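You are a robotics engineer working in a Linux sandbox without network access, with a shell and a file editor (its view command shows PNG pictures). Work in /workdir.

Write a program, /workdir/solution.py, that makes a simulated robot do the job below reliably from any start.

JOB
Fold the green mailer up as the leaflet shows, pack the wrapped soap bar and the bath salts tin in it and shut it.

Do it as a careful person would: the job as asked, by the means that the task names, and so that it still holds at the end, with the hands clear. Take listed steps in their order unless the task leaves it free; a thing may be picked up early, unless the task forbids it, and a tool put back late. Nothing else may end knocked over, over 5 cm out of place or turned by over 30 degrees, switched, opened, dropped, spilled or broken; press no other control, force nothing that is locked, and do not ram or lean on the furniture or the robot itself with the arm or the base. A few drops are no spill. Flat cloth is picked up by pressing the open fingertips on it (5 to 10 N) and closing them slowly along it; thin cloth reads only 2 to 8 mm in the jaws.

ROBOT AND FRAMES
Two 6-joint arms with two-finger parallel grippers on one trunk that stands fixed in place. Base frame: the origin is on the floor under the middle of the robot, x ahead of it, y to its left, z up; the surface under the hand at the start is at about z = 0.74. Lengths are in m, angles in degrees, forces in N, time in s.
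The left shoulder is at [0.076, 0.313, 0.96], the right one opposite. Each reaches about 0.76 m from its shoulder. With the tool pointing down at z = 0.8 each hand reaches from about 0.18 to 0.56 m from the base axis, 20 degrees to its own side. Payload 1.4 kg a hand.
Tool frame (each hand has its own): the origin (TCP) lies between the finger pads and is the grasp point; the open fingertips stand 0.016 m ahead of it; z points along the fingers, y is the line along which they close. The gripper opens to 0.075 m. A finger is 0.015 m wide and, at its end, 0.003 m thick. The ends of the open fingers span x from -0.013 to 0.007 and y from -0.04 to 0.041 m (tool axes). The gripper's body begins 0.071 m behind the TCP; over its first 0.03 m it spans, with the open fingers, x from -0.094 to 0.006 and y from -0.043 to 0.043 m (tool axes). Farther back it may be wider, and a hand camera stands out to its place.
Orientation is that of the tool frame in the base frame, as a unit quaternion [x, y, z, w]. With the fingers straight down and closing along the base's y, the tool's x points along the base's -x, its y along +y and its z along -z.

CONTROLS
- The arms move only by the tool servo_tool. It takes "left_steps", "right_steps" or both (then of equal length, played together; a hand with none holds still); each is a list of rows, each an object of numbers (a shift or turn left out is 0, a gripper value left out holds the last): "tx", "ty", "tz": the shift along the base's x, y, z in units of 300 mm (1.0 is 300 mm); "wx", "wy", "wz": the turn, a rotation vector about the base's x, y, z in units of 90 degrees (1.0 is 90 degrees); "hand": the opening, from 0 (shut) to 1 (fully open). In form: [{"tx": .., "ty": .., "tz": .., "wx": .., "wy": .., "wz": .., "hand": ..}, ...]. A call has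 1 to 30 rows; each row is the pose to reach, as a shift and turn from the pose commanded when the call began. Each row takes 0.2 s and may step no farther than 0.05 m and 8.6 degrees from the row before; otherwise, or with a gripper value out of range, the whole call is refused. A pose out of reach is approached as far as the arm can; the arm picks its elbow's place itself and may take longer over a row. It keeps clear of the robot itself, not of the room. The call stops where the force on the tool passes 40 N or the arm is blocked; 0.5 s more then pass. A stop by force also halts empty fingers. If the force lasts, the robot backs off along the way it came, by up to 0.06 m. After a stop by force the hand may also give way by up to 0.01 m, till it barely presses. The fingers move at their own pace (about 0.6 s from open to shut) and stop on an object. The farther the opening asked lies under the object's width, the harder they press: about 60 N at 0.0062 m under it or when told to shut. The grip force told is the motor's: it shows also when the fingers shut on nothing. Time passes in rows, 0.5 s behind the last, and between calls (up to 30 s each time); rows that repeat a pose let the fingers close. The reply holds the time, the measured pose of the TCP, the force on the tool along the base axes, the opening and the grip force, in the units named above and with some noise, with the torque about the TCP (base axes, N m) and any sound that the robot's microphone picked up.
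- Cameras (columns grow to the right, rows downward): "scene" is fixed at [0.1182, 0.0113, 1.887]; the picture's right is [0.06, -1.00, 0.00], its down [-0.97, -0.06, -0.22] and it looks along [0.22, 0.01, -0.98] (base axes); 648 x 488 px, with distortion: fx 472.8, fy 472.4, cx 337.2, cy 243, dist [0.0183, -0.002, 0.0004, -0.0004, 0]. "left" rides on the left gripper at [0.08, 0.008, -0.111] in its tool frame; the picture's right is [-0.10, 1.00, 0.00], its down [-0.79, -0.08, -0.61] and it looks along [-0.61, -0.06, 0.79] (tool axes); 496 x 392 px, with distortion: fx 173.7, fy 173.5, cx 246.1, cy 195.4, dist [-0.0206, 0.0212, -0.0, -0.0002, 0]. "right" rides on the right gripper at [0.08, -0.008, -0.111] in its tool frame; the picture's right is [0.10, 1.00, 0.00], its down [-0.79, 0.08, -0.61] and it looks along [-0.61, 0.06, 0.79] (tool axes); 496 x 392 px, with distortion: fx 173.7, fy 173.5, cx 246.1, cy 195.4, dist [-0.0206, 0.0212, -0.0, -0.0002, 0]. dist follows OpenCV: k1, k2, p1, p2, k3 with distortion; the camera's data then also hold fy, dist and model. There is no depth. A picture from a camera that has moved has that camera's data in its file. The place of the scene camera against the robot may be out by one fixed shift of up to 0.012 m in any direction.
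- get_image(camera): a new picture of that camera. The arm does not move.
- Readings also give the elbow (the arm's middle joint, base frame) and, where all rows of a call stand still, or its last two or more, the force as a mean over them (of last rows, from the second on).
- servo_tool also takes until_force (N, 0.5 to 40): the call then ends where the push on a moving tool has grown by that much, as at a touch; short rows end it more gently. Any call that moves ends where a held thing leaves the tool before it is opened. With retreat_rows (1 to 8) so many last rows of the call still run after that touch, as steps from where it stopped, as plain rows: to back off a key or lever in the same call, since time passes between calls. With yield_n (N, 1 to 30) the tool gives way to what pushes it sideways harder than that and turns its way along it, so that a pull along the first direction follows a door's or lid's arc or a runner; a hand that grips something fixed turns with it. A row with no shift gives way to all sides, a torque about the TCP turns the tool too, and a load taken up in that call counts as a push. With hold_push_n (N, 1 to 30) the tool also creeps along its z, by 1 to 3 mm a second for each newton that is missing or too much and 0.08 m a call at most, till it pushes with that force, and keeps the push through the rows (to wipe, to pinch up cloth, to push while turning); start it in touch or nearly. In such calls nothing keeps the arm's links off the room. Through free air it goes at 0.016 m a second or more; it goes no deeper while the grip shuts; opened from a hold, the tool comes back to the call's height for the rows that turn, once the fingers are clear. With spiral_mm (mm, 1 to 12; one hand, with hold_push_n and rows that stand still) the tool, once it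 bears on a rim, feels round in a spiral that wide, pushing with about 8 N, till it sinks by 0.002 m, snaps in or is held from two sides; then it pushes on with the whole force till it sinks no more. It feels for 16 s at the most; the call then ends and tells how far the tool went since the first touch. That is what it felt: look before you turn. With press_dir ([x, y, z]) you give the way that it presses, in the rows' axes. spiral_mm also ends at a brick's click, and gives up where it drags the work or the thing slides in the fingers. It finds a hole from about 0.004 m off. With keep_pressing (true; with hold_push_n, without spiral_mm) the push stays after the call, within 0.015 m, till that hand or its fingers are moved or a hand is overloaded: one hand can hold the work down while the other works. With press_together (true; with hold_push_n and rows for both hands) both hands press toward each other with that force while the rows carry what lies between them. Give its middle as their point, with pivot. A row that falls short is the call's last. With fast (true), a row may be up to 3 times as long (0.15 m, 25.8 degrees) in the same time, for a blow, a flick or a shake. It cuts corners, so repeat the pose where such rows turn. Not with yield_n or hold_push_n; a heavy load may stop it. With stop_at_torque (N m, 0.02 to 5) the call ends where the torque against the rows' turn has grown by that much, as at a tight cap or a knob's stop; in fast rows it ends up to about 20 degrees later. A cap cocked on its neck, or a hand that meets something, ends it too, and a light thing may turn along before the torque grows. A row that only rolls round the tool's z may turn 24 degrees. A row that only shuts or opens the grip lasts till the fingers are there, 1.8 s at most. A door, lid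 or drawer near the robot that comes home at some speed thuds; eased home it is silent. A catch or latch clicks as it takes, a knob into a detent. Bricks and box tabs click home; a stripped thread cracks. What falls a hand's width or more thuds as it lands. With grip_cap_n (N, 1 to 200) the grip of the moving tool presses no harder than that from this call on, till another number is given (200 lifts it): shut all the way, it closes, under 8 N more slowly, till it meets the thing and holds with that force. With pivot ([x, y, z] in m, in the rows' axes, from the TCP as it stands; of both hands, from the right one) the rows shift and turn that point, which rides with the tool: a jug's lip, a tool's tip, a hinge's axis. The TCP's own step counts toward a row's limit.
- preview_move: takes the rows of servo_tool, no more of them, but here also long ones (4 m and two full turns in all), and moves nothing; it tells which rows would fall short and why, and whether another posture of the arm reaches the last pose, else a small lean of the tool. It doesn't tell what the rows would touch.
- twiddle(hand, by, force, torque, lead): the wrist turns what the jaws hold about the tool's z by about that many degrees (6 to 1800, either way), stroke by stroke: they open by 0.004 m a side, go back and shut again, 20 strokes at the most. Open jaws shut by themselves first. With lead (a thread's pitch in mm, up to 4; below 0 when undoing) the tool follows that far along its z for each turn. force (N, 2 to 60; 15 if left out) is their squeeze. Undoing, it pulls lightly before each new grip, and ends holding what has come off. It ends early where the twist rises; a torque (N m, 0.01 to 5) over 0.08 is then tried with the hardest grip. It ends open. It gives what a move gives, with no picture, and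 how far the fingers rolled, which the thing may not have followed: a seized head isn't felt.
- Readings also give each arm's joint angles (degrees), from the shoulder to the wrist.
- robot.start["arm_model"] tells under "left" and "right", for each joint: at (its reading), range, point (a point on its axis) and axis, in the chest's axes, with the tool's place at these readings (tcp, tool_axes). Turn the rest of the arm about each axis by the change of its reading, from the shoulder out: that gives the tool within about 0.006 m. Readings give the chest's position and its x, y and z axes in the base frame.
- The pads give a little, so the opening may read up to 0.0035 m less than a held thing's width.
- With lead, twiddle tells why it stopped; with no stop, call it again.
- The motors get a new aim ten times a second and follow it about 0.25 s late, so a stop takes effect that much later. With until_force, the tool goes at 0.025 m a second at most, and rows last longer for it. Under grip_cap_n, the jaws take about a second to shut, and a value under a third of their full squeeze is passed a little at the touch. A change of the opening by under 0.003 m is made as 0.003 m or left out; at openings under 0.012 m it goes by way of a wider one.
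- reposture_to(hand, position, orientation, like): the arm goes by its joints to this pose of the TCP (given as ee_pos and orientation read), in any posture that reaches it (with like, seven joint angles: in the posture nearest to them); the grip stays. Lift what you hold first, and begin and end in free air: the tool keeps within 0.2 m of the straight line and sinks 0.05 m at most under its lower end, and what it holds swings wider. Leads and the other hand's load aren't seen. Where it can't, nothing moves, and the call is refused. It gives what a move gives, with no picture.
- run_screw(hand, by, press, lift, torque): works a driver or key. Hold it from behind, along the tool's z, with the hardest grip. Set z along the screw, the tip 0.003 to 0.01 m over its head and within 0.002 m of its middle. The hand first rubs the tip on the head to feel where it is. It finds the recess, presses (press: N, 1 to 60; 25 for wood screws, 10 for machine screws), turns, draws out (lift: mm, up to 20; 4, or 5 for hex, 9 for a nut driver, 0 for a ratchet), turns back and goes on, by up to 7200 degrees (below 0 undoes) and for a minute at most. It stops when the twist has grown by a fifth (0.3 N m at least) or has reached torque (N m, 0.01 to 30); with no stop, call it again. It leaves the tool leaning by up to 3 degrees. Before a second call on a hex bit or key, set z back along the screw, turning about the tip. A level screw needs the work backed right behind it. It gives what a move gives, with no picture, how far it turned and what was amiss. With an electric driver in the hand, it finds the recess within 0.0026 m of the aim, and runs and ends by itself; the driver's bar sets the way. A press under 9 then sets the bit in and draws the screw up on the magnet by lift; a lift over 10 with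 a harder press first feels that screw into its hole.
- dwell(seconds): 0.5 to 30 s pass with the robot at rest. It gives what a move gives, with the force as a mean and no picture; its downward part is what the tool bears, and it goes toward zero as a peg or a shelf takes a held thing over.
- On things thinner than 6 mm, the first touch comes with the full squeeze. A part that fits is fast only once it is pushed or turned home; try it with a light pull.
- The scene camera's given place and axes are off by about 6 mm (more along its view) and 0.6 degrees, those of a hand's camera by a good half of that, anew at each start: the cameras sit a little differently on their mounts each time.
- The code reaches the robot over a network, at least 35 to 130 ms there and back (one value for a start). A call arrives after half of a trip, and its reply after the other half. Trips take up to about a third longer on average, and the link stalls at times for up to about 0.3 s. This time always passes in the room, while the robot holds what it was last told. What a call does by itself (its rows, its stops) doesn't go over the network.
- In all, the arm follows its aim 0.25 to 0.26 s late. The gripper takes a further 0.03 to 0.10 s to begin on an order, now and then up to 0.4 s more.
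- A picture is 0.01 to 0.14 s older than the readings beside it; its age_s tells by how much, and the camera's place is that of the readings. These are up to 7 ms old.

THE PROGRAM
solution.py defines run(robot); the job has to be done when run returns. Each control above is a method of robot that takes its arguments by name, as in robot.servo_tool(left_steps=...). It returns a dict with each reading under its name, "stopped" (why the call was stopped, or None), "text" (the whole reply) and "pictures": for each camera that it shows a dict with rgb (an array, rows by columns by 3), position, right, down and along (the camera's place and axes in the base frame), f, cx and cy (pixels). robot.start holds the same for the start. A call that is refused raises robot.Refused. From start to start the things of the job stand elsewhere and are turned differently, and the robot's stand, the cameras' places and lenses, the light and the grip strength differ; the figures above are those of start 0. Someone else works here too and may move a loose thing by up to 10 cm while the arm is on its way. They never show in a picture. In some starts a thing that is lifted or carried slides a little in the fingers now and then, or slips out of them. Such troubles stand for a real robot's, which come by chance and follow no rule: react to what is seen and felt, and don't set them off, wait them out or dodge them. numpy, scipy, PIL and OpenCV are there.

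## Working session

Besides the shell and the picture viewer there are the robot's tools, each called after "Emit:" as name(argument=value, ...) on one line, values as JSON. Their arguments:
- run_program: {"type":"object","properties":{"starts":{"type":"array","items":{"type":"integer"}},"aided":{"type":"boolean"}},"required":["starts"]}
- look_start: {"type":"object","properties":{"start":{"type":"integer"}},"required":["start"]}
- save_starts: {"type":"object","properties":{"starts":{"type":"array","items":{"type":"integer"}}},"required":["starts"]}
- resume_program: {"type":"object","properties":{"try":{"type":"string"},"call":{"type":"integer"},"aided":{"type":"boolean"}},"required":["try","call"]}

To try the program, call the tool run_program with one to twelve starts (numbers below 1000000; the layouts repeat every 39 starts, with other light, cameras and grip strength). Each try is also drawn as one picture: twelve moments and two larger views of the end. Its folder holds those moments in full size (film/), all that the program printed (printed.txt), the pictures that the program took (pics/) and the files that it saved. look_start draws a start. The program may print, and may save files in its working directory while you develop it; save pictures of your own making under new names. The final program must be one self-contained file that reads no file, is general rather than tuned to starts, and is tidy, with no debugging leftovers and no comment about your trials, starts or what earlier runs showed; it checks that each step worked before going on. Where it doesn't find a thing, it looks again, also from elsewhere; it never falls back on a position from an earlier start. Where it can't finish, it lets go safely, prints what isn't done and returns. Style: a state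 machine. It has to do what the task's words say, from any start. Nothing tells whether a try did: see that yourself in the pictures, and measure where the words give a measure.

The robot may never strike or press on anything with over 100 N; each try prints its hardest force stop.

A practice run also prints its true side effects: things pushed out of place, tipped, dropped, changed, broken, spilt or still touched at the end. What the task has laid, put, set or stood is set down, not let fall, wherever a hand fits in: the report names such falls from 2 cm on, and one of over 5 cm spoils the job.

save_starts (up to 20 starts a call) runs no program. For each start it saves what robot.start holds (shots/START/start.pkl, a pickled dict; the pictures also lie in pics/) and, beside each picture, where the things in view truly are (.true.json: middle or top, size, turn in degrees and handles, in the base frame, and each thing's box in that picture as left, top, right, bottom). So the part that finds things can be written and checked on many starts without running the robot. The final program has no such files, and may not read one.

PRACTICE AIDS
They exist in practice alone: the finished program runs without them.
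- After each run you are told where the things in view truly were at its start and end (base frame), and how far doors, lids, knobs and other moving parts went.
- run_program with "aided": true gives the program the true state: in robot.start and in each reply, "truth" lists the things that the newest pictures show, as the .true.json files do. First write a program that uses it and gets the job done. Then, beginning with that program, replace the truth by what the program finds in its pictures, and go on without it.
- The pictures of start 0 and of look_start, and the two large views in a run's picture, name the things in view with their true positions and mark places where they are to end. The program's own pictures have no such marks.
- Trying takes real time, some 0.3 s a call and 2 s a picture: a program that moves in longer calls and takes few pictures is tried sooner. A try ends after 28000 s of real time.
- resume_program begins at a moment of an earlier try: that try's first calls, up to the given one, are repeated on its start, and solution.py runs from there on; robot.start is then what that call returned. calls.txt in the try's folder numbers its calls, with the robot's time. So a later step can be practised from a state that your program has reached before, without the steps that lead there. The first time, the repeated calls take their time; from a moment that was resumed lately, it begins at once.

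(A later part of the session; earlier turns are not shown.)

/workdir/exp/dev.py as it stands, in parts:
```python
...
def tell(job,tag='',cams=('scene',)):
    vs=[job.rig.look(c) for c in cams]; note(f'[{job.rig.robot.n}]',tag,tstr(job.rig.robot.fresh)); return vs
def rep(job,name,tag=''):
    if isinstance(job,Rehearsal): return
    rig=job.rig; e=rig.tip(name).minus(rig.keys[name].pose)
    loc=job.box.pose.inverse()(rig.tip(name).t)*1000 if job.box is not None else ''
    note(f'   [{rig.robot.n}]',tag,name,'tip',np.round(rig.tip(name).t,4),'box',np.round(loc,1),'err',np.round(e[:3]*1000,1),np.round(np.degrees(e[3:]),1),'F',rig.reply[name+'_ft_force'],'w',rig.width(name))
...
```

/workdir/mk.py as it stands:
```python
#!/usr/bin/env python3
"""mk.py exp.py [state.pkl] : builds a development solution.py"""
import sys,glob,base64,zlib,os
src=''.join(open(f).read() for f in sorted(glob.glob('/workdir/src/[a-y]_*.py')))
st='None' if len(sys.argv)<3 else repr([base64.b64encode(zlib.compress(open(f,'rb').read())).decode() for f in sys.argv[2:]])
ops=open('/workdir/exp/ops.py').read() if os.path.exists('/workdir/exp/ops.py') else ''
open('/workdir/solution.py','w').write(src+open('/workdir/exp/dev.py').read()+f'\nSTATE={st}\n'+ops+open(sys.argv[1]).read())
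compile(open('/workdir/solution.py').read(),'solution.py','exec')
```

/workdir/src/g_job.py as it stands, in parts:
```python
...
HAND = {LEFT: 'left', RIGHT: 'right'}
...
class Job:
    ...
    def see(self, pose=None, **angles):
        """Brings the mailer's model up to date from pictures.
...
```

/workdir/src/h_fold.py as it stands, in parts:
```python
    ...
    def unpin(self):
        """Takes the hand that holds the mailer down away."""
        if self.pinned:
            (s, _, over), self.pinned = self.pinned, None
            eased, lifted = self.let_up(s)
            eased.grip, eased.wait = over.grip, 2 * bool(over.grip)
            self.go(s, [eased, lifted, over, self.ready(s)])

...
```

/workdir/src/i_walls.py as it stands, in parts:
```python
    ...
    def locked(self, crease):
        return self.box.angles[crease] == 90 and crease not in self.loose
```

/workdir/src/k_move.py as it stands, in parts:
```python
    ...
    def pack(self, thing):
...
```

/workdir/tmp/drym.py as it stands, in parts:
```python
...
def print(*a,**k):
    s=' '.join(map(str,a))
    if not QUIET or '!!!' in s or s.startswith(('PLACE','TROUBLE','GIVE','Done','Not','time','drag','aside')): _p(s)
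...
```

View /workdir/runs/124_start0/film.png

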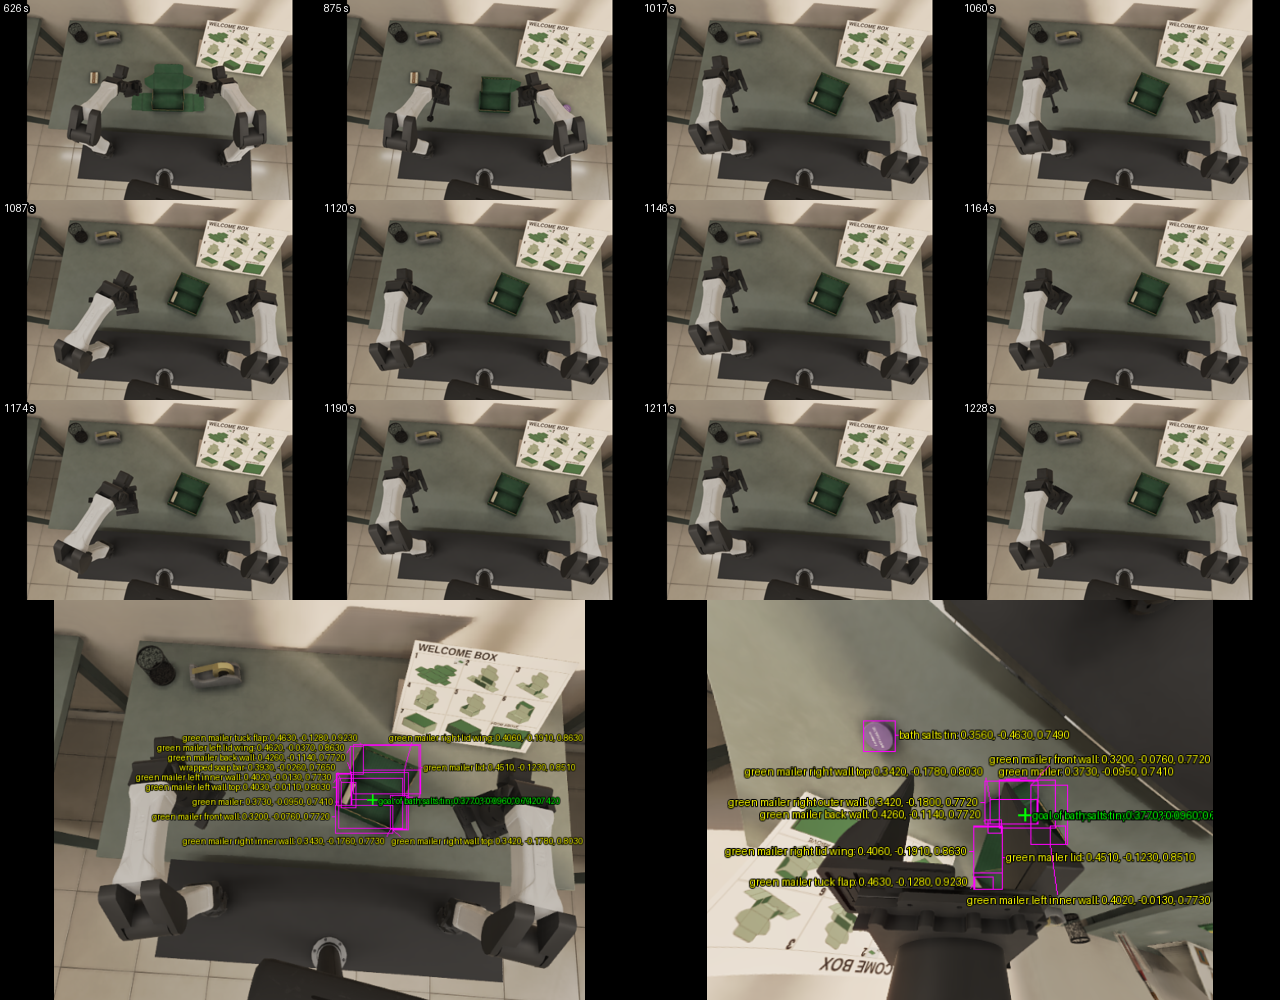

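```bash
cd /workdir && cat > exp/e91.py <<'EOF'
_go=Job.go
def go(job,s,keys,**more):
    if isinstance(job,Rehearsal): return _go(job,s,keys,**more)
    for key in keys if isinstance(keys,list) else [keys]:
        _go(job,s,key,**more); tell(job,'  . key',('scene',)); rep(job,HAND[s])
def main(job):
    Job.go=go
    job.unpin()
    Job.go=_go
    if job.locked('topL'):
        job.see(); _pk=Job.pick
        def pick(j,*a):
            r=_pk(j,*a); Job.go=go; return r
        Job.pick=pick
        job.pack(job.things['soap'])
EOF
ls runs/124_start0/state* | tr '\n' ' '; ./mk.py exp/e91.py runs/124_start0/state_540.pkl && echo built; W=400 DROP="ear[FB][LR]|wing[LR]" C=190 ./rs runs/125_start2 "" 200 | sed -n '1,16p';  W=400 DROP="ear[FB][LR]|wing[LR]|lid" C=190 ./rs runs/125_start2 "roll the right" 200 | sed -n '1,42p'
```

```text
runs/124_start0/state_365.pkl runs/124_start0/state_393.pkl runs/124_start0/state_422.pkl runs/124_start0/state_439.pkl runs/124_start0/state_464.pkl runs/124_start0/state_478.pkl runs/124_start0/state_494.pkl runs/124_start0/state_518.pkl runs/124_start0/state_540.pkl runs/124_start0/state_886.pkl built
STEP fold the back wall up 1
[173] SEE 0.89 [0.379 0.006] -87.1 err [0.8 -0. -0.] 
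[175] . astride y-91.0 front=16 | [-115.6 183.6 10.5] err [3.9 20. -5.6] F [-8.0, 4.2, 2.4] w 0.0283
 [175] PIN right box [-2.4 -39.7 -0.6] err [-3.6 -8.5 -1.6] F [-0.5, -1.0, 20.0] w 0.0
[177] . gripped y-94.0 front=16 | [-97.4 173.5 26.8] err [1.5 1.6 -5.3] F [6.8, 0.5, -2.8] w 0.0
 [177] PIN right box [-1.7 -39.9 -0.1] err [-3.8 -9.3 -1.1] F [-0.8, -1.7, 19.5] w 0.0
TROUBLE the wing is not in the fingers
[192] SEE 0.90 [0.375 -0.001] -92.3 err [1.6 1.3 -0.4] back*=0 lid*=-1
PLACE [0.38 0. 0.741] -86 0 0 room 14 here -90 gap 0.019
 [199] down left box [-189.2 -27.9 0.] err [-3. -0.7 -2.] F [0.7, -0.8, 9.7] w 0.0
 [199] down right box [191.4 -25.7 0.6] err [-0.7 -1.4 -1.4] F [0.2, 0.1, 8.9] w 0.0
 [200] dragged left box [-186.6 -42.3 0.5] err [2. 0.3 -0.5] F [5.0, -0.2, 4.3] w 0.0
 [200] dragged right box [191.7 -5.1 0.5] err [-5.1 0.6 -1.1] F [-5.6, -0.2, 8.6] w 0.0
 [201] trimmed left box [-186.3 -43.2 0.7] err [1.1 0.1 -0.3] F [5.3, 0.1, 4.8] w 0.0
 [201] trimmed right box [191. -0.4 0.6] err [-4.4 1.6 -1.] F [-7.7, 0.2, 8.7] w 0.0
[205] SEE 0.89 [0.378 -0.] -88.1 err [1.3 -0.3 -0.1] 
STEP roll the right wall in 1
[367] SEE 0.93 [0.37 0.014] -98.5 err [2. -0.1 0.2] 
[369] . touch up y-100.0 tilt 1 front=92 back=92 topR=-1 innerR=13 | [79.6 58.7 26.1] err [-0.9 -1.5 -4.6] F [4.2, -2.9, -4.2] w 0.0
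 [369] PIN left box [-51.2 -60.3 40.8] err [-5.2 -0.1 -1.2] F [-1.5, 1.5, 16.8] w 0.0016
[373] . outer up y-99.0 front=92 back=89 outerR=90 topR=8 innerR=24 | [95. -9.1 62.7] err [-2.7 2.4 0.6] F [-0.9, -1.7, -1.7] w 0.0277
 [373] PIN left box [-51.2 -59.9 40.7] err [-4.9 -0.1 -1.3] F [-0.7, 0.0, 15.9] w 0.0014
[375] . arc y-99.0 front=91 back=89 outerR=90 topR=72 innerR=37 | [98.2 -10. 57.2] err [-3. -1.8 2.4] F [-1.6, 1.6, 12.7] w 0.0284
 [375] PIN left box [-51.2 -59.9 40.7] err [-4.9 -0.1 -1.3] F [-1.7, 0.9, 16.7] w 0.0014
[378] . rolled y-99.0 front=91 back=89 outerR=89 topR=100 innerR=58 | [76.1 -5.3 13.4] err [3.2 3.5 1.4] F [-3.5, -3.5, 2.1] w 0.0277
 [378] PIN left box [-51.3 -60.3 40.7] err [-5.2 0. -1.3] F [-1.0, 0.7, 16.1] w 0.0016
[380] . pinched y-99.0 front=91 back=89 outerR=90 topR=74 innerR=107 outerL=0 | [84.9 -5.9 13.3] err [2.6 2.7 3.3] F [4.4, 2.7, 0.8] w 0.0059
 [380] PIN left box [-51.3 -60.3 40.8] err [-5.3 0. -1.2] F [-0.7, 0.5, 15.0] w 0.0016
 TEXT 381 stopped in row 5 (left hand): the force on the tool passed its limit at 40 N (the readings are from after the stop)
TROUBLE a move was stopped: stopped in row 5 (left hand): the force on the tool passed its limit at 40 N (the readings are from after the stop)
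[398] SEE 0.92 [0.369 0.015] -97.9 err [1.9 0.3 0.] outerR*=93(+4) topR*=53(-20) innerR*=138(+33)
STEP roll the right wall in 2
[413] SEE 0.82 [0.369 0.015] -97.5 err [0.8 -0.4 0.3] outerR=94(+4) topR=54(-19) innerR=137(+33)
[416] . rolled y-99.0 front=91 back=88 outerR=90 topR=73 innerR=104 outerL=0 | [81.8 -7.2 11.9] err [0.6 -1.9 -0.1] F [1.0, 0.0, 3.1] w 0.0283
 [416] PIN left box [-54.6 -57.8 41.3] err [-2.7 1.8 -0.7] F [-1.4, 0.9, 16.3] w 0.0014
[418] . pinched y-99.0 front=91 back=88 outerR=90 topR=72 innerR=108 outerL=1 | [85.7 -9.2 6.3] err [-0.9 2.4 -3.7] F [3.0, 3.5, 0.0] w 0.0058
 [418] PIN left box [-54.5 -57.8 41.2] err [-2.7 1.7 -0.8] F [-0.7, -0.4, 16.9] w 0.0014
[422] . dragged y-99.0 front=91 back=88 outerR=90 topR=73 innerR=108 outerL=1 | [86. -7.6 19.8] err [0.6 1.9 1.8] F [-1.0, -0.8, 4.8] w 0.0063
 [422] PIN left box [-54.3 -57.8 41.1] err [-2.7 1.5 -0.9] F [-2.0, 1.0, 17.2] w 0.0014
[425] . pinched y-99.0 front=91 back=88 outerR=90 topR=72 innerR=108 outerL=1 | [86.4 -7. 17.9] err [1.2 1.5 7.9] F [-1.6, -1.3, 8.4] w 0.0058
 [425] PIN left box [-54.3 -57.8 41.1] err [-2.7 1.5 -0.9] F [-1.7, 0.7, 16.8] w 0.0014
[429] . dragged y-99.0 front=91 back=88 outerR=90 topR=73 innerR=107 outerL=1 | [85.9 -6.8 19.5] err [1.5 1.9 1.5] F [-2.9, -0.2, 4.6] w 0.0061
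 [429] PIN left box [-54.1 -57.9 41.] err [-2.9 1.3 -1.] F [-1.6, 0.3, 16.9] w 0.0014
[432] . pinched y-99.0 front=91 back=88 outerR=90 topR=72 innerR=108 outerL=1 | [85.9 -7.1 17.5] err [1.2 2. 7.5] F [-1.2, -0.4, 7.3] w 0.0056
 [432] PIN left box [-54. -57.9 41.] err [-2.9 1.2 -1.] F [-1.8, 0.7, 15.3] w 0.0014
[436] . dragged y-99.0 front=91 back=88 outerR=90 topR=74 innerR=107 outerL=1 | [86.6 -6.2 11.2] err [1.9 1.2 -6.8] F [0.0, 0.9, 0.0] w 0.0061
 [436] PIN left box [-54.1 -57.9 41.1] err [-2.9 1.3 -0.9] F [-2.0, -0.4, 18.1] w 0.0014
[444] SEE 0.89 [0.369 0.013] -97.8 err [1.4 -0.8 0.1] outerR*=53(+2) topR*=54(+2) innerR*=62(+2)
STEP roll the right wall in 3
[447] . outer up y-99.0 front=92 back=88 outerR=90 topR=52 innerR=61 outerL=1 | [71.6 -8.5 60.8] err [2. 3.7 3.9] F [-2.9, -3.3, 0.8] w 0.036
 [447] PIN left box [-55. -58.1 41.1] err [-3. 1.2 -0.9] F [0.0, -0.3, 16.2] w 0.0014
[450] . rolled y-99.0 front=91 back=88 outerR=89 topR=72 innerR=88 outerL=1 | [77.1 -7.4 13.] err [0.9 2.8 1.] F [-4.5, -2.3, 0.9] w 0.0292
 [450] PIN left box [-54.9 -58.3 41.] err [-3.2 1.2 -1.] F [-0.4, 0.1, 16.7] w 0.0014
[452] . pinched y-99.0 front=91 back=88 outerR=90 topR=72 innerR=108 outerL=1 | [85. -8. 9.3] err [0.5 3. -0.7] F [1.9, 2.6, -0.5] w 0.0059
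 [452] PIN left box [-54.9 -58.3 41.] err [-3.2 1.2 -1.] F [-0.2, -0.1, 17.0] w 0.0014
[456] . dragged y-99.0 front=91 back=88 outerR=90 topR=73 innerR=108 outerL=1 | [85.3 -7.6 20.1] err [0.8 2.6 2.1] F [0.1, -0.1, 6.0] w 0.0063
 [456] PIN left box [-55. -58.2 40.9] err [-3.1 1.2 -1.1] F [-0.4, 1.1, 16.6] w 0.0014
[459] . pinched y-99.0 front=91 back=88 outerR=90 topR=72 innerR=108 outerL=1 | [84.6 -7.7 16.6] err [0.8 3.3 6.6] F [-1.3, -1.5, 7.6] w 0.0058
```

Emit:
resume_program(try="124_start0", call=540, aided=true)

```text
start 0: the program ran to its end; ended at 962 s after 51 calls; force stops 0; side effects: none; picture: runs/126_start0/film.png
truly, at the start (base frame, m): green mailer middle [0.327, 0.065, 0.741], turned -111.0 degrees; wrapped soap bar middle [0.525, 0.264, 0.749], turned 61.0 degrees; green mailer inside top [0.33, 0.063, 0.742], turned -111.0 degrees; bath salts tin middle [0.477, -0.225, 0.749], turned -148.0 degrees; green mailer right outer wall middle [0.284, -0.049, 0.741], turned to -0.0 degrees (shut 90.0, open 0.0); green mailer right wall top middle [0.272, -0.081, 0.741], turned to 0.0 degrees (shut 90.0, open 0.0); green mailer right inner wall middle [0.26, -0.111, 0.741], turned to 0.0 degrees (shut 90.0, open 0.0); green mailer right front ear middle [0.207, -0.011, 0.741], turned to -0.0 degrees (shut 90.0, open 0.0); green mailer right back ear middle [0.367, -0.071, 0.741], turned to 0.0 degrees (shut 90.0, open 0.0); green mailer front wall middle [0.245, 0.095, 0.741], turned to 0.0 degrees (shut 90.0, open 0.0); green mailer back wall middle [0.408, 0.034, 0.741], turned to -0.0 degrees (shut 90.0, open 0.0); green mailer right lid wing middle [0.452, -0.096, 0.741], turned to 0.0 degrees (shut 90.0, open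 0.0); green mailer lid middle [0.488, 0.004, 0.741], turned to -0.0 degrees (shut 90.0, open 0.0); green mailer left outer wall middle [0.37, 0.179, 0.741], turned to -0.0 degrees (shut 90.0, open 0.0); green mailer left front ear middle [0.287, 0.201, 0.741], turned to -0.0 degrees (shut 90.0, open 0.0); green mailer left back ear middle [0.446, 0.141, 0.741], turned to 0.0 degrees (shut 90.0, open 0.0)
truly, at the end (base frame, m): green mailer middle [0.364, -0.094, 0.741], turned -103.0 degrees; wrapped soap bar middle [0.409, 0.03, 0.763], turned 12.0 degrees; green mailer inside top [0.368, -0.095, 0.742], turned -103.0 degrees; bath salts tin middle [0.356, -0.463, 0.749], turned -138.0 degrees; green mailer right wall top middle [0.344, -0.18, 0.803], turned to 88.4 degrees (shut 90.0, open 0.0); green mailer right lid wing middle [0.409, -0.186, 0.863], turned to 97.3 degrees (shut 90.0, open 0.0); green mailer right outer wall middle [0.343, -0.183, 0.772], turned to 89.6 degrees (shut 90.0, open 0.0); green mailer right inner wall middle [0.344, -0.178, 0.773], turned to 91.6 degrees (shut 90.0, open 0.0); green mailer lid middle [0.446, -0.113, 0.851], turned to -28.7 degrees (shut 90.0, open 0.0); green mailer front wall middle [0.309, -0.081, 0.772], turned to 90.6 degrees (shut 90.0, open 0.0); green mailer back wall middle [0.419, -0.107, 0.772], turned to 89.1 degrees (shut 90.0, open 0.0); green mailer tuck flap middle [0.458, -0.116, 0.923], turned to 59.2 degrees (shut 90.0, open 0.0); green mailer left lid wing middle [0.445, -0.028, 0.863], turned to 89.5 degrees (shut 90.0, open 0.0); green mailer left wall top middle [0.383, -0.007, 0.803], turned to 89.0 degrees (shut 90.0, open 0.0); green mailer left inner wall middle [0.383, -0.01, 0.773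], turned to 91.4 degrees (shut 90.0, open 0.0); green mailer left outer wall middle [0.384, -0.005, 0.772], turned to 89.6 degrees (shut 90.0, open 0.0)
truly, parts that move: green mailer right outer wall turns from 90 (shut) to 0 (open) degrees: -0 at the start, -0 to 90.5 on the way, 89.6 at the end; green mailer right wall top turns from 90 (shut) to 0 (open) degrees: 0 at the start, -1.1 to 99.2 on the way, 88.4 at the end; green mailer right inner wall turns from 90 (shut) to 0 (open) degrees: 0 at the start, 0 to 107.6 on the way, 91.6 at the end; green mailer right front ear turns from 90 (shut) to 0 (open) degrees: -0 at the start, -0 to 90.3 on the way, 89.5 at the end; green mailer right back ear turns from 90 (shut) to 0 (open) degrees: 0 at the start, 0 to 90.9 on the way, 89.5 at the end; green mailer front wall turns from 90 (shut) to 0 (open) degrees: 0 at the start, 0 to 91.8 on the way, 90.6 at the end; green mailer back wall turns from 90 (shut) to 0 (open) degrees: -0 at the start, -0 to 91.8 on the way, 89.1 at the end; green mailer right lid wing turns from 90 (shut) to 0 (open) degrees: 0 at the start, 0 to 165 on the way, 97.3 at the end
```

```bash
cd /workdir && W=400 DROP="ear[FB][LR]|outer[LR]|top[LR]|inner[LR]|front|back|tuck|wingR" ./rl runs/126_start0 "" 40 | cut -c1-170; grep -n "TEXT 381\|\[38[0-9]\]" runs/125_start2/log.txt | cut -c1-250; grep "^ *38[01]" runs/125_start2/calls.txt | cut -c1-200
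```

```text
[542] . key 0.348,-0.005,-94.0 wingL=96 | [-69.4 -66.4 24.5] err [-10.8 16.2 -15.1] F [-0.4, 0.4, -3.1] w 0.0357
[544] . key 0.348,-0.005,-94.0 lid=-28 wingL=96 | [-51.3 -53. 57.1] err [2.8 -1.7 2.5] F [0.7, -0.9, -2.2] w 0.0357
[546] . key 0.348,-0.005,-94.0 lid=-28 wingL=96 | [-87.9 -59.9 103.7] err [0.2 -0.9 3.] F [2.2, -2.1, -0.7] w 0.0357
[548] . key 0.348,-0.005,-94.0 wingL=96 | [-189.7 -30.9 108.3] err [-0.9 -0.3 -1.7] F [-4.8, -1.0, 0.1] w 0.0
[551] SEE 0.83 [0.358 -0.008] -94.8 off [-12.3 26.8 -5.5] err [1.8 0.6 -0.2] lid=-29(-1) wingL=96(-1)
hover soap 0.78 [0. 0.0045 0. 0. 0. -0.0524]
[557] . key 0.348,-0.005,-94.0 lid=-28 wingL=96 | [-486.2 96.7 24.5] err [-1.4 -0.9 -4.5] F [0.6, -1.1, -3.7] w 0.046
[559] . key 0.348,-0.005,-94.0 lid=-28 wingL=96 | [-328.4 45.5 60.2] err [-3.5 0.1 -4.3] F [3.3, 1.5, -2.5] w 0.046
[561] . key 0.348,-0.005,-94.0 lid=-28 wingL=96 | [-170.6 -2.1 95.4] err [-2. 0.7 -4.6] F [0.4, 0.0, -4.2] w 0.046
[563] . key 0.338,-0.08,-102.0 lid=-28 wingL=97 | [-20.6 2.9 88.2] err [-0.1 0.6 -2.8] F [-3.3, 5.7, -0.7] w 0.046
[565] . key 0.359,-0.098,-102.0 lid=-34 wingL=97 | [3.7 37.6 60.5] err [32.5 -26.5 44.] F [-2.3, 2.5, 17.4] w 0.0457
[567] . key 0.359,-0.099,-102.0 lid=-35 wingL=96 | [6.1 38.6 50.] err [33.3 -29. 43.5] F [-2.2, 1.1, 19.1] w 0.046
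[569] . key 0.364,-0.099,-101.0 lid=-30 wingL=90 | [-17.8 8.1 2.5] err [4.9 -2.6 -4.] F [0.9, 0.6, 2.7] w 0.054
[571] . key 0.364,-0.094,-103.0 lid=-29 wingL=90 | [-21.5 3.7 94.8] err [0.8 1.5 -1.7] F [-0.6, 0.6, -2.2] w 0.054
packed soap 0.21 [-0.0309 0.0247 -0.001]
[574] . key 0.364,-0.094,-103.0 lid=-29 | [-170.6 0.7 97.4] err [0.7 0.5 -2.6] F [4.0, -2.8, -0.3] w 0.054
[576] . key 0.364,-0.094,-103.0 lid=-29 wingL=90 | [-190.5 -31.5 107.6] err [-1.4 0.7 -2.4] F [-6.0, -0.2, -0.6] w 0.03
 ~~~~^^^^^
<run_path>.Trouble: the soap is nowhere to be seen

97:[380]   . pinched M [0.376, 0.015, 0.741] yaw -99.0 tilt 0 front=91 back=89 outerR=90 topR=74 innerR=107 earFR=90 earBR=90 outerL=0 earFL=87 earBL=86
98:   [380]  right tip [ 0.3513 -0.0693  0.7543] box [84.9 -5.9 13.3] err [2.6 2.7 3.3] [ 0.6 -0.5  0.5] F [4.4, 2.7, 0.8] w 0.0059
99:   [380] PIN left tip [0.3175 0.0734 0.7818] box [-51.3 -60.3  40.8] err [-5.3  0.  -1.2] [ 0.4  1.5 -0.1] F [-0.7, 0.5, 15.0] w 0.0016
100:   TEXT 381 stopped in row 5 (left hand): the force on the tool passed its limit at 40 N (the readings are from after the stop); the commanded pose is now the measured one
380 720.5 s get_image
381 722.4 s servo_tool
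```

```bash
cd /workdir && cat > solution.py <<'EOF'
def run(robot):
    f=open('log.txt','w')
    def p(tag,r): print(tag,r['clock'],r['stopped'],'L',r['left_ee_pos'],r['left_ft_force'],r['left_torque'],r['left_width'],r['left_gripper_force'],'R',r['right_ee_pos'],r['right_ft_force'],r['right_width'],file=f)
    p('start',robot.start); print(robot.start['left_joint angles'],file=f)
    r=robot.servo_tool(right_steps=[dict(hand=0.213)]*2+[dict(tz=0.02,hand=0.213),dict(tz=0.04,hand=0.213),dict(tz=0.04,hand=0.213)]); p('same',r); print(r['text'],file=f)
    for i in range(4): p('dwell',robot.dwell(seconds=0.5))
EOF
```

```text
(no output)
```

Emit:
resume_program(try="125_start2", call=380)

```text
start 2: the program ran to its end; ended at 727 s after 5 calls; force stops 0; side effects: pillow box front is still touched; picture: runs/127_start2/film.png
truly, at the start (base frame, m): green mailer middle [0.414, 0.029, 0.741], turned -89.0 degrees; wrapped soap bar middle [0.535, 0.315, 0.749], turned -58.0 degrees; green mailer inside top [0.418, 0.029, 0.742], turned -89.0 degrees; bath salts tin middle [0.626, -0.187, 0.749], turned 180.0 degrees; green mailer left inner wall middle [0.411, 0.217, 0.741], turned to 0.0 degrees (shut 90.0, open 0.0); green mailer right inner wall middle [0.416, -0.159, 0.741], turned to 0.0 degrees (shut 90.0, open 0.0); green mailer left wall top middle [0.412, 0.184, 0.741], turned to 0.0 degrees (shut 90.0, open 0.0); green mailer right wall top middle [0.416, -0.127, 0.741], turned to 0.0 degrees (shut 90.0, open 0.0)
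truly, at the end (base frame, m): green mailer middle [0.376, 0.015, 0.741], turned -99.0 degrees; wrapped soap bar middle [0.521, 0.465, 0.749], turned 4.0 degrees; green mailer inside top [0.38, 0.014, 0.742], turned -99.0 degrees; bath salts tin middle [0.368, -0.472, 0.749], turned -173.0 degrees; green mailer right outer wall middle [0.362, -0.075, 0.772], turned to 89.7 degrees (shut 90.0, open 0.0); green mailer right inner wall middle [0.363, -0.07, 0.774], turned to 105.8 degrees (shut 90.0, open 0.0); green mailer right front ear middle [0.332, -0.068, 0.77], turned to 89.5 degrees (shut 90.0, open 0.0); green mailer right wall top middle [0.362, -0.073, 0.804], turned to 73.1 degrees (shut 90.0, open 0.0); green mailer right back ear middle [0.394, -0.078, 0.771], turned to 89.5 degrees (shut 90.0, open 0.0); green mailer left front ear middle [0.36, 0.108, 0.77], turned to 87.0 degrees (shut 90.0, open 0.0); green mailer front wall middle [0.321, 0.024, 0.772], turned to 91.3 degrees (shut 90.0, open 0.0); green mailer left back ear middle [0.422, 0.099, 0.771], turned to 85.7 degrees (shut 90.0, open 0.0); green mailer left outer wall middle [0.395, 0.135, 0.741], turned to 0.5 degrees (shut 90.0, open 0.0); green mailer back wall middle [0.432, 0.006, 0.772], turned to 88.5 degrees (shut 90.0, open 0.0); green mailer left wall top middle [0.4, 0.168, 0.742], turned to -0.0 degrees (shut 90.0, open 0.0); green mailer right lid wing middle [0.449, -0.104, 0.848], turned to 0.0 degrees (shut 90.0, open 0.0)
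truly, parts that move: green mailer left inner wall turns from 90 (shut) to 0 (open) degrees: 0 at the start, 0 to 0.1 on the way, 0 at the end; green mailer right inner wall turns from 90 (shut) to 0 (open) degrees: 0 at the start, 0 to 106.6 on the way, 105.8 at the end; green mailer left wall top turns from 90 (shut) to 0 (open) degrees: 0 at the start, -0.1 to 0 on the way, -0 at the end; green mailer right wall top turns from 90 (shut) to 0 (open) degrees: 0 at the start, -1 to 100.8 on the way, 73.1 at the end; green mailer right outer wall turns from 90 (shut) to 0 (open) degrees: -0 at the start, -0.1 to 90.4 on the way, 89.7 at the end; green mailer left outer wall turns from 90 (shut) to 0 (open) degrees: -0 at the start, -0 to 0.5 on the way, 0.5 at the end; green mailer left front ear turns from 90 (shut) to 0 (open) degrees: 0 at the start, -36.7 to 161 on the way, 87 at the end; green mailer right front ear turns from 90 (shut) to 0 (open) degrees: 0 at the start, -36.7 to 162.8 on the way, 89.5 at the end
```

```bash
cd /workdir && cut -c1-260 runs/127_start2/log.txt; grep -l "passed its limit" runs/*/log.txt | tr '\n' ' '
```

```text
start 720.5 None L [0.3308, 0.0727, 0.7981] [-0.7, 0.8, 16.0] [-0.03, -0.03, 0.13] 0.0016 53.1 R [0.3539, -0.0714, 0.7709] [4.2, 3.2, 0.6] 0.0059
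[32.1, 22.7, 0.0, 123.7, 19.1, 59.8, -66.3]
same 722.4 None L [0.3309, 0.0727, 0.7981] [-1.2, 0.5, 15.5] [-0.09, 0.05, 0.11] 0.0016 53.3 R [0.3502, -0.0739, 0.7751] [1.5, 1.2, -1.9] 0.0158
clock: 722.4
left_ee_pos: [0.3309, 0.0727, 0.7981]
left_orientation: [0.746, 0.601, -0.211, 0.192]
left_ft_force: [-1.2, 0.5, 15.5]
left_torque: [-0.09, 0.05, 0.11]
left_width: 0.0016
left_gripper_force: 53.3
left_joint angles: [32.1, 22.7, 0.0, 123.7, 19.1, 59.8, -66.3]
left_elbow: [0.1629, 0.2349, 1.2038]
right_ee_pos: [0.3502, -0.0739, 0.7751]
right_orientation: [0.099, 0.993, 0.014, 0.056]
right_ft_force: [1.5, 1.2, -1.9]
right_torque: [-0.01, -0.08, 0.03]
right_width: 0.0158
right_gripper_force: 0.1
right_joint angles: [34.3, 35.8, 0.0, 106.0, 32.3, 92.9, 45.6]
right_elbow: [0.204, -0.202, 1.1739]
right joints allow a turn about the tool's z of: [70.0, -170.0]
chest position: [0.0, 0.0, 0.96]
chest axes: [[1.0, 0.0, 0.0002], [0.0, 1.0, 0.0], [-0.0002, 0.0, 1.0]]
dwell 723.5 None L [0.3309, 0.0727, 0.7981] [-1.1, 0.5, 16.0] [-0.05, 0.01, 0.1] 0.0016 53.2 R [0.3503, -0.074, 0.7752] [1.2, 1.7, -2.8] 0.0158
dwell 724.6 None L [0.3309, 0.0727, 0.7981] [-0.9, -0.3, 15.2] [-0.06, 0.0, 0.11] 0.0016 53.1 R [0.3503, -0.074, 0.7753] [2.4, 1.5, -2.2] 0.0158
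dwell 725.8 None L [0.3309, 0.0727, 0.7981] [-1.0, 0.6, 16.1] [-0.02, 0.0, 0.07] 0.0016 53.3 R [0.3504, -0.0739, 0.7753] [0.6, 1.7, -2.9] 0.0158
dwell 726.9 None L [0.3309, 0.0726, 0.7981] [-0.6, 0.7, 15.9] [-0.01, 0.04, 0.13] 0.0016 53.3 R [0.3504, -0.0739, 0.7754] [1.7, 1.0, -1.7] 0.0158
runs/018_start8/log.txt runs/032_start8/log.txt runs/064_start8/log.txt runs/065_start8/log.txt runs/087_start1/log.txt runs/087_start8/log.txt runs/091_start13/log.txt runs/100_start5/log.txt runs/103_start5/log.txt runs/109_start6/log.txt runs/109_start8/log.txt runs/116_start12/log.txt runs/119_start0/log.txt runs/120_start12/log.txt runs/120_start4/log.txt runs/120_start8/log.txt runs/121_start2/log.txt runs/125_start2/log.txt 
```

```bash
cd /workdir && cat > solution.py <<'EOF'
def run(robot):
    f=open('log.txt','w')
    def p(tag,r): print(tag,r['clock'],r['stopped'],'L',r['left_ee_pos'],r['left_ft_force'],'R',r['right_ee_pos'],r['right_ft_force'],file=f)
    r=robot.start; p('start',r)
    def to(r,h,goal,n=12):
        d=[(g-a)/0.3 for g,a in zip(goal,r[h+'_ee_pos'])]
        return [dict(tx=d[0]*k/n,ty=d[1]*k/n,tz=d[2]*k/n,hand=0) for k in range(1,n+1)]
    r=robot.servo_tool(left_steps=to(r,'left',(0.33,0.42,0.78)),right_steps=to(r,'right',(0.33,-0.42,0.78))); p('over',r)
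    r=robot.servo_tool(left_steps=[dict(tz=-0.02*k) for k in range(1,10)]); p('left presses',r)
    for i in range(6):
        r=robot.servo_tool(right_steps=[dict(tz=-0.02*k) for k in range(1,9)]); p('right',r)
        if r['stopped']: break
    print(r['text'][:400],file=f)
    p('dwell',robot.dwell(seconds=1))
    r=robot.servo_tool(left_steps=[dict(tz=0.05*k) for k in range(1,7)],right_steps=[dict(tz=0.05*k) for k in range(1,7)]); p('up 90',r)
EOF
```

```text
(no output)
```

Emit:
run_program(starts=[0])

```text
start 0: the program ran to its end; ended at 13 s after 6 calls; force stops 1, the hardest at 44 N; side effects: none; picture: runs/128_start0/film.png
truly, at the start (base frame, m): green mailer middle [0.327, 0.065, 0.741], turned -111.0 degrees; wrapped soap bar middle [0.525, 0.264, 0.749], turned 61.0 degrees; green mailer inside top [0.33, 0.063, 0.742], turned -111.0 degrees; bath salts tin middle [0.477, -0.225, 0.749], turned -148.0 degrees; green mailer right outer wall middle [0.284, -0.049, 0.741], turned to -0.0 degrees (shut 90.0, open 0.0); green mailer right wall top middle [0.272, -0.081, 0.741], turned to 0.0 degrees (shut 90.0, open 0.0); green mailer right inner wall middle [0.26, -0.111, 0.741], turned to 0.0 degrees (shut 90.0, open 0.0); green mailer right front ear middle [0.207, -0.011, 0.741], turned to -0.0 degrees (shut 90.0, open 0.0); green mailer right back ear middle [0.367, -0.071, 0.741], turned to 0.0 degrees (shut 90.0, open 0.0); green mailer front wall middle [0.245, 0.095, 0.741], turned to 0.0 degrees (shut 90.0, open 0.0); green mailer back wall middle [0.408, 0.034, 0.741], turned to -0.0 degrees (shut 90.0, open 0.0); green mailer right lid wing middle [0.452, -0.096, 0.741], turned to 0.0 degrees (shut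 90.0, open 0.0); green mailer lid middle [0.488, 0.004, 0.741], turned to -0.0 degrees (shut 90.0, open 0.0); green mailer left outer wall middle [0.37, 0.179, 0.741], turned to -0.0 degrees (shut 90.0, open 0.0); green mailer left front ear middle [0.287, 0.201, 0.741], turned to -0.0 degrees (shut 90.0, open 0.0); green mailer left back ear middle [0.446, 0.141, 0.741], turned to 0.0 degrees (shut 90.0, open 0.0)
truly, at the end (base frame, m): green mailer middle [0.327, 0.065, 0.741], turned -111.0 degrees; wrapped soap bar middle [0.525, 0.264, 0.749], turned 61.0 degrees; green mailer inside top [0.33, 0.063, 0.742], turned -111.0 degrees; bath salts tin middle [0.477, -0.225, 0.749], turned -148.0 degrees; green mailer left inner wall middle [0.393, 0.241, 0.741], turned to 0.0 degrees (shut 90.0, open 0.0); green mailer left wall top middle [0.381, 0.21, 0.741], turned to 0.0 degrees (shut 90.0, open 0.0); green mailer left front ear middle [0.287, 0.201, 0.741], turned to -0.0 degrees (shut 90.0, open 0.0); green mailer left outer wall middle [0.37, 0.179, 0.741], turned to -0.0 degrees (shut 90.0, open 0.0); green mailer left back ear middle [0.446, 0.141, 0.741], turned to 0.0 degrees (shut 90.0, open 0.0); green mailer right inner wall middle [0.26, -0.111, 0.741], turned to 0.0 degrees (shut 90.0, open 0.0); leaflet middle [0.686, -0.371, 0.873], turned -95.0 degrees; green mailer front wall middle [0.245, 0.095, 0.741], turned to 0.0 degrees (shut 90.0, open 0.0); green mailer right wall top middle [0.272, -0.081, 0.741], turned to 0.0 degrees (shut 90.0, open 0.0); green mailer right lid wing middle [0.452, -0.096, 0.741], turned to 0.0 degrees (shut 90.0, open 0.0); green mailer right back ear middle [0.367, -0.071, 0.741], turned to 0.0 degrees (shut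 90.0, open 0.0); green mailer left lid wing middle [0.527, 0.102, 0.741], turned to 0.0 degrees (shut 90.0, open 0.0)
truly, parts that move: green mailer right outer wall turns from 90 (shut) to 0 (open) degrees: -0 at the start, -0 to -0 on the way, -0 at the end; green mailer right wall top turns from 90 (shut) to 0 (open) degrees: 0 at the start, 0 to 0 on the way, 0 at the end; green mailer right inner wall turns from 90 (shut) to 0 (open) degrees: 0 at the start, 0 to 0 on the way, 0 at the end; green mailer right front ear turns from 90 (shut) to 0 (open) degrees: -0 at the start, -0 to -0 on the way, -0 at the end; green mailer right back ear turns from 90 (shut) to 0 (open) degrees: 0 at the start, 0 to 0 on the way, 0 at the end; green mailer front wall turns from 90 (shut) to 0 (open) degrees: 0 at the start, 0 to 0 on the way, 0 at the end; green mailer back wall turns from 90 (shut) to 0 (open) degrees: -0 at the start, -0 to -0 on the way, -0 at the end; green mailer right lid wing turns from 90 (shut) to 0 (open) degrees: 0 at the start, 0 to 0 on the way, 0 at the end
```

```bash
cd /workdir && cut -c1-300 runs/128_start0/log.txt | grep -v "^left_\|^right_"
```

```text
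start 0.0 None L [0.2431, 0.4863, 1.0072] [0.4, 0.4, 0.2] R [0.267, -0.059, 0.9946] [-0.3, -0.1, 0.1]
over 3.0 None L [0.3294, 0.4199, 0.7853] [-1.1, 0.6, 1.5] R [0.3243, -0.4166, 0.7813] [-3.6, 0.6, 1.4]
left presses 5.3 None L [0.3326, 0.4222, 0.7548] [-3.7, -2.6, 21.8] R [0.3261, -0.4188, 0.7812] [-3.7, 1.9, 1.1]
right 7.5 None L [0.3327, 0.4222, 0.7548] [-3.0, -2.6, 22.5] R [0.333, -0.422, 0.7551] [-3.3, 1.8, 17.6]
right 9.5 stopped in row 8 (right hand): the force on the tool passed its limit at 44 N (the readings are from after the stop); the commanded pose is now the measured one L [0.3328, 0.4224, 0.7556] [0.8, 0.0, 3.3] R [0.3338, -0.4246, 0.7556] [0.8, 0.4, 3.1]
clock: 9.5
dwell 11.1 None L [0.3327, 0.4224, 0.7557] [0.3, -0.9, 1.3] R [0.3337, -0.4246, 0.7557] [0.2, 1.4, 2.7]
up 90 12.8 None L [0.3313, 0.4215, 0.8355] [0.6, 0.2, -2.1] R [0.3296, -0.423, 0.8329] [0.1, 0.2, -3.0]
```

```bash
cd /workdir && grep -h "stopped in row" runs/*/log.txt | sed -E 's/.*(stopped in row) [0-9]+/\1/; s/[0-9]+ N/N/; s/(left|right) hand/H/' | sort | uniq -c | cut -c1-260; grep -l "held thing left" runs/*/log.txt | tr '\n' ' '; sed -n '/def send/,$p' src/d_rig.py | head -50
```

```text
      2 stopped in row (H): the arm was blocked (hand on something outside); the commanded pose is now the measured one
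      1 stopped in row (H): the force  mv [0. 0. 0.]
      1 stopped in row (H): the force  mv [10.  1. -1.]
      1 stopped in row (H): the force mv [10.  2. -0.]
      1 stopped in row (H): the force mv [10.  3.  0.]
      1 stopped in row (H): the force on the tool passed its limit  moved [0. 0. 0.]
     61 stopped in row (H): the force on the tool passed its limit at N (the readings are from after the stop); the commanded pose is now the measured one
      1 stopped in row (H): the force on the tool passed its limit at N (the readings are from after the stop); the commanded pose is now the measured one L [0.3328, 0.4224, 0.7556] [0.8, 0.0, 3.3] R [0.3338, -0.4246, 0.7556] [0.8, 0.4, 3.1]
     10 stopped in row (H): the held thing left the tool; the commanded pose is now the measured one
runs/060_start8/log.txt runs/091_start26/log.txt runs/105_start12/log.txt runs/105_start4/log.txt runs/105_start8/log.txt     def send(self, orders, options):
        """Plays the orders in calls of 30 rows at most, and in rows that are short enough."""
        while next(iter(orders.values())):
            last = {name: self.arms[name].ordered for name in orders}
            split = {name: [] for name in orders}
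            for row in zip(*orders.values()):
                steps = [pose.minus(last[name]) for name, (pose, _) in zip(orders, row)]
                count = int(max(max(np.linalg.norm(s[:3]) / 0.048, np.linalg.norm(s[3:]) / 0.145) for s in steps)) + 1
                for name, step, (pose, grip) in zip(orders, steps, row):
                    split[name] += [(last[name].nudged(step * k / count), grip) for k in range(1, count + 1)]
                    last[name] = pose
            played = self.play({name: rows[:30] for name, rows in split.items()}, options)
            orders = {name: rows[played:] for name, rows in split.items()}

    def play(self, orders, options):
        """Makes one call, and gives the number of rows that it got through."""
        call = dict(options)
        for name, rows in orders.items():
            arm, steps = self.arms[name], []
            for pose, grip in rows:
                step = pose.minus(arm.ordered) / np.repeat([0.3, np.pi / 2], 3)
                steps.append(dict(zip(('tx', 'ty', 'tz', 'wx', 'wy', 'wz'), map(float, step))))
                if grip is not None:
                    steps[-1]['hand'] = float(np.clip(grip / OPENING, 0, 1))
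            call[name + '_steps'] = steps
            arm.ordered = pose
        self.take(self.robot.servo_tool(**call))
        short = re.search(r'out of reach[^:]*: rows? (\d+)', self.reply['text'])
        emptied = re.search(r'stopped in row (\d+)[^:]*: the held thing left', self.reply['text'])
        if not (self.reply['stopped'] or short):
            return len(steps)
        for name, arm in self.arms.items():
            if name in orders or f'{name} hand' in (self.reply['stopped'] or ''):
                arm.ordered = orders[name][int(short[1]) - 1][0] if short and name in orders else arm.reading(self.reply)
        if emptied and not short:                 # a mere touch of both fingers counts as a hold; grips are checked apart
            return max(1, int(emptied[1]) - 1)
        self.keys, self.astray = {name: self.here(name) for name in SIDES}, set(SIDES)
        raise Trouble(f"a move was stopped: {self.reply['stopped'] or 'out of reach'}")

    def realign(self, name):
        """In free air: makes the hand's standing order certain again after a move that was cut short."""
        if name in self.astray:
            goal = self.arms[name].ordered
            self.take(self.robot.reposture_to(hand=name, position=goal.t.tolist(), like=self.reply[name + '_joint angles'],
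                                              orientation=Rotation.from_matrix(goal.R).as_quat().tolist()))
            self.astray.remove(name)

    def take(self, reply):
        self.reply = reply
        self.clicks += reply['text'].lower().count('click')
```

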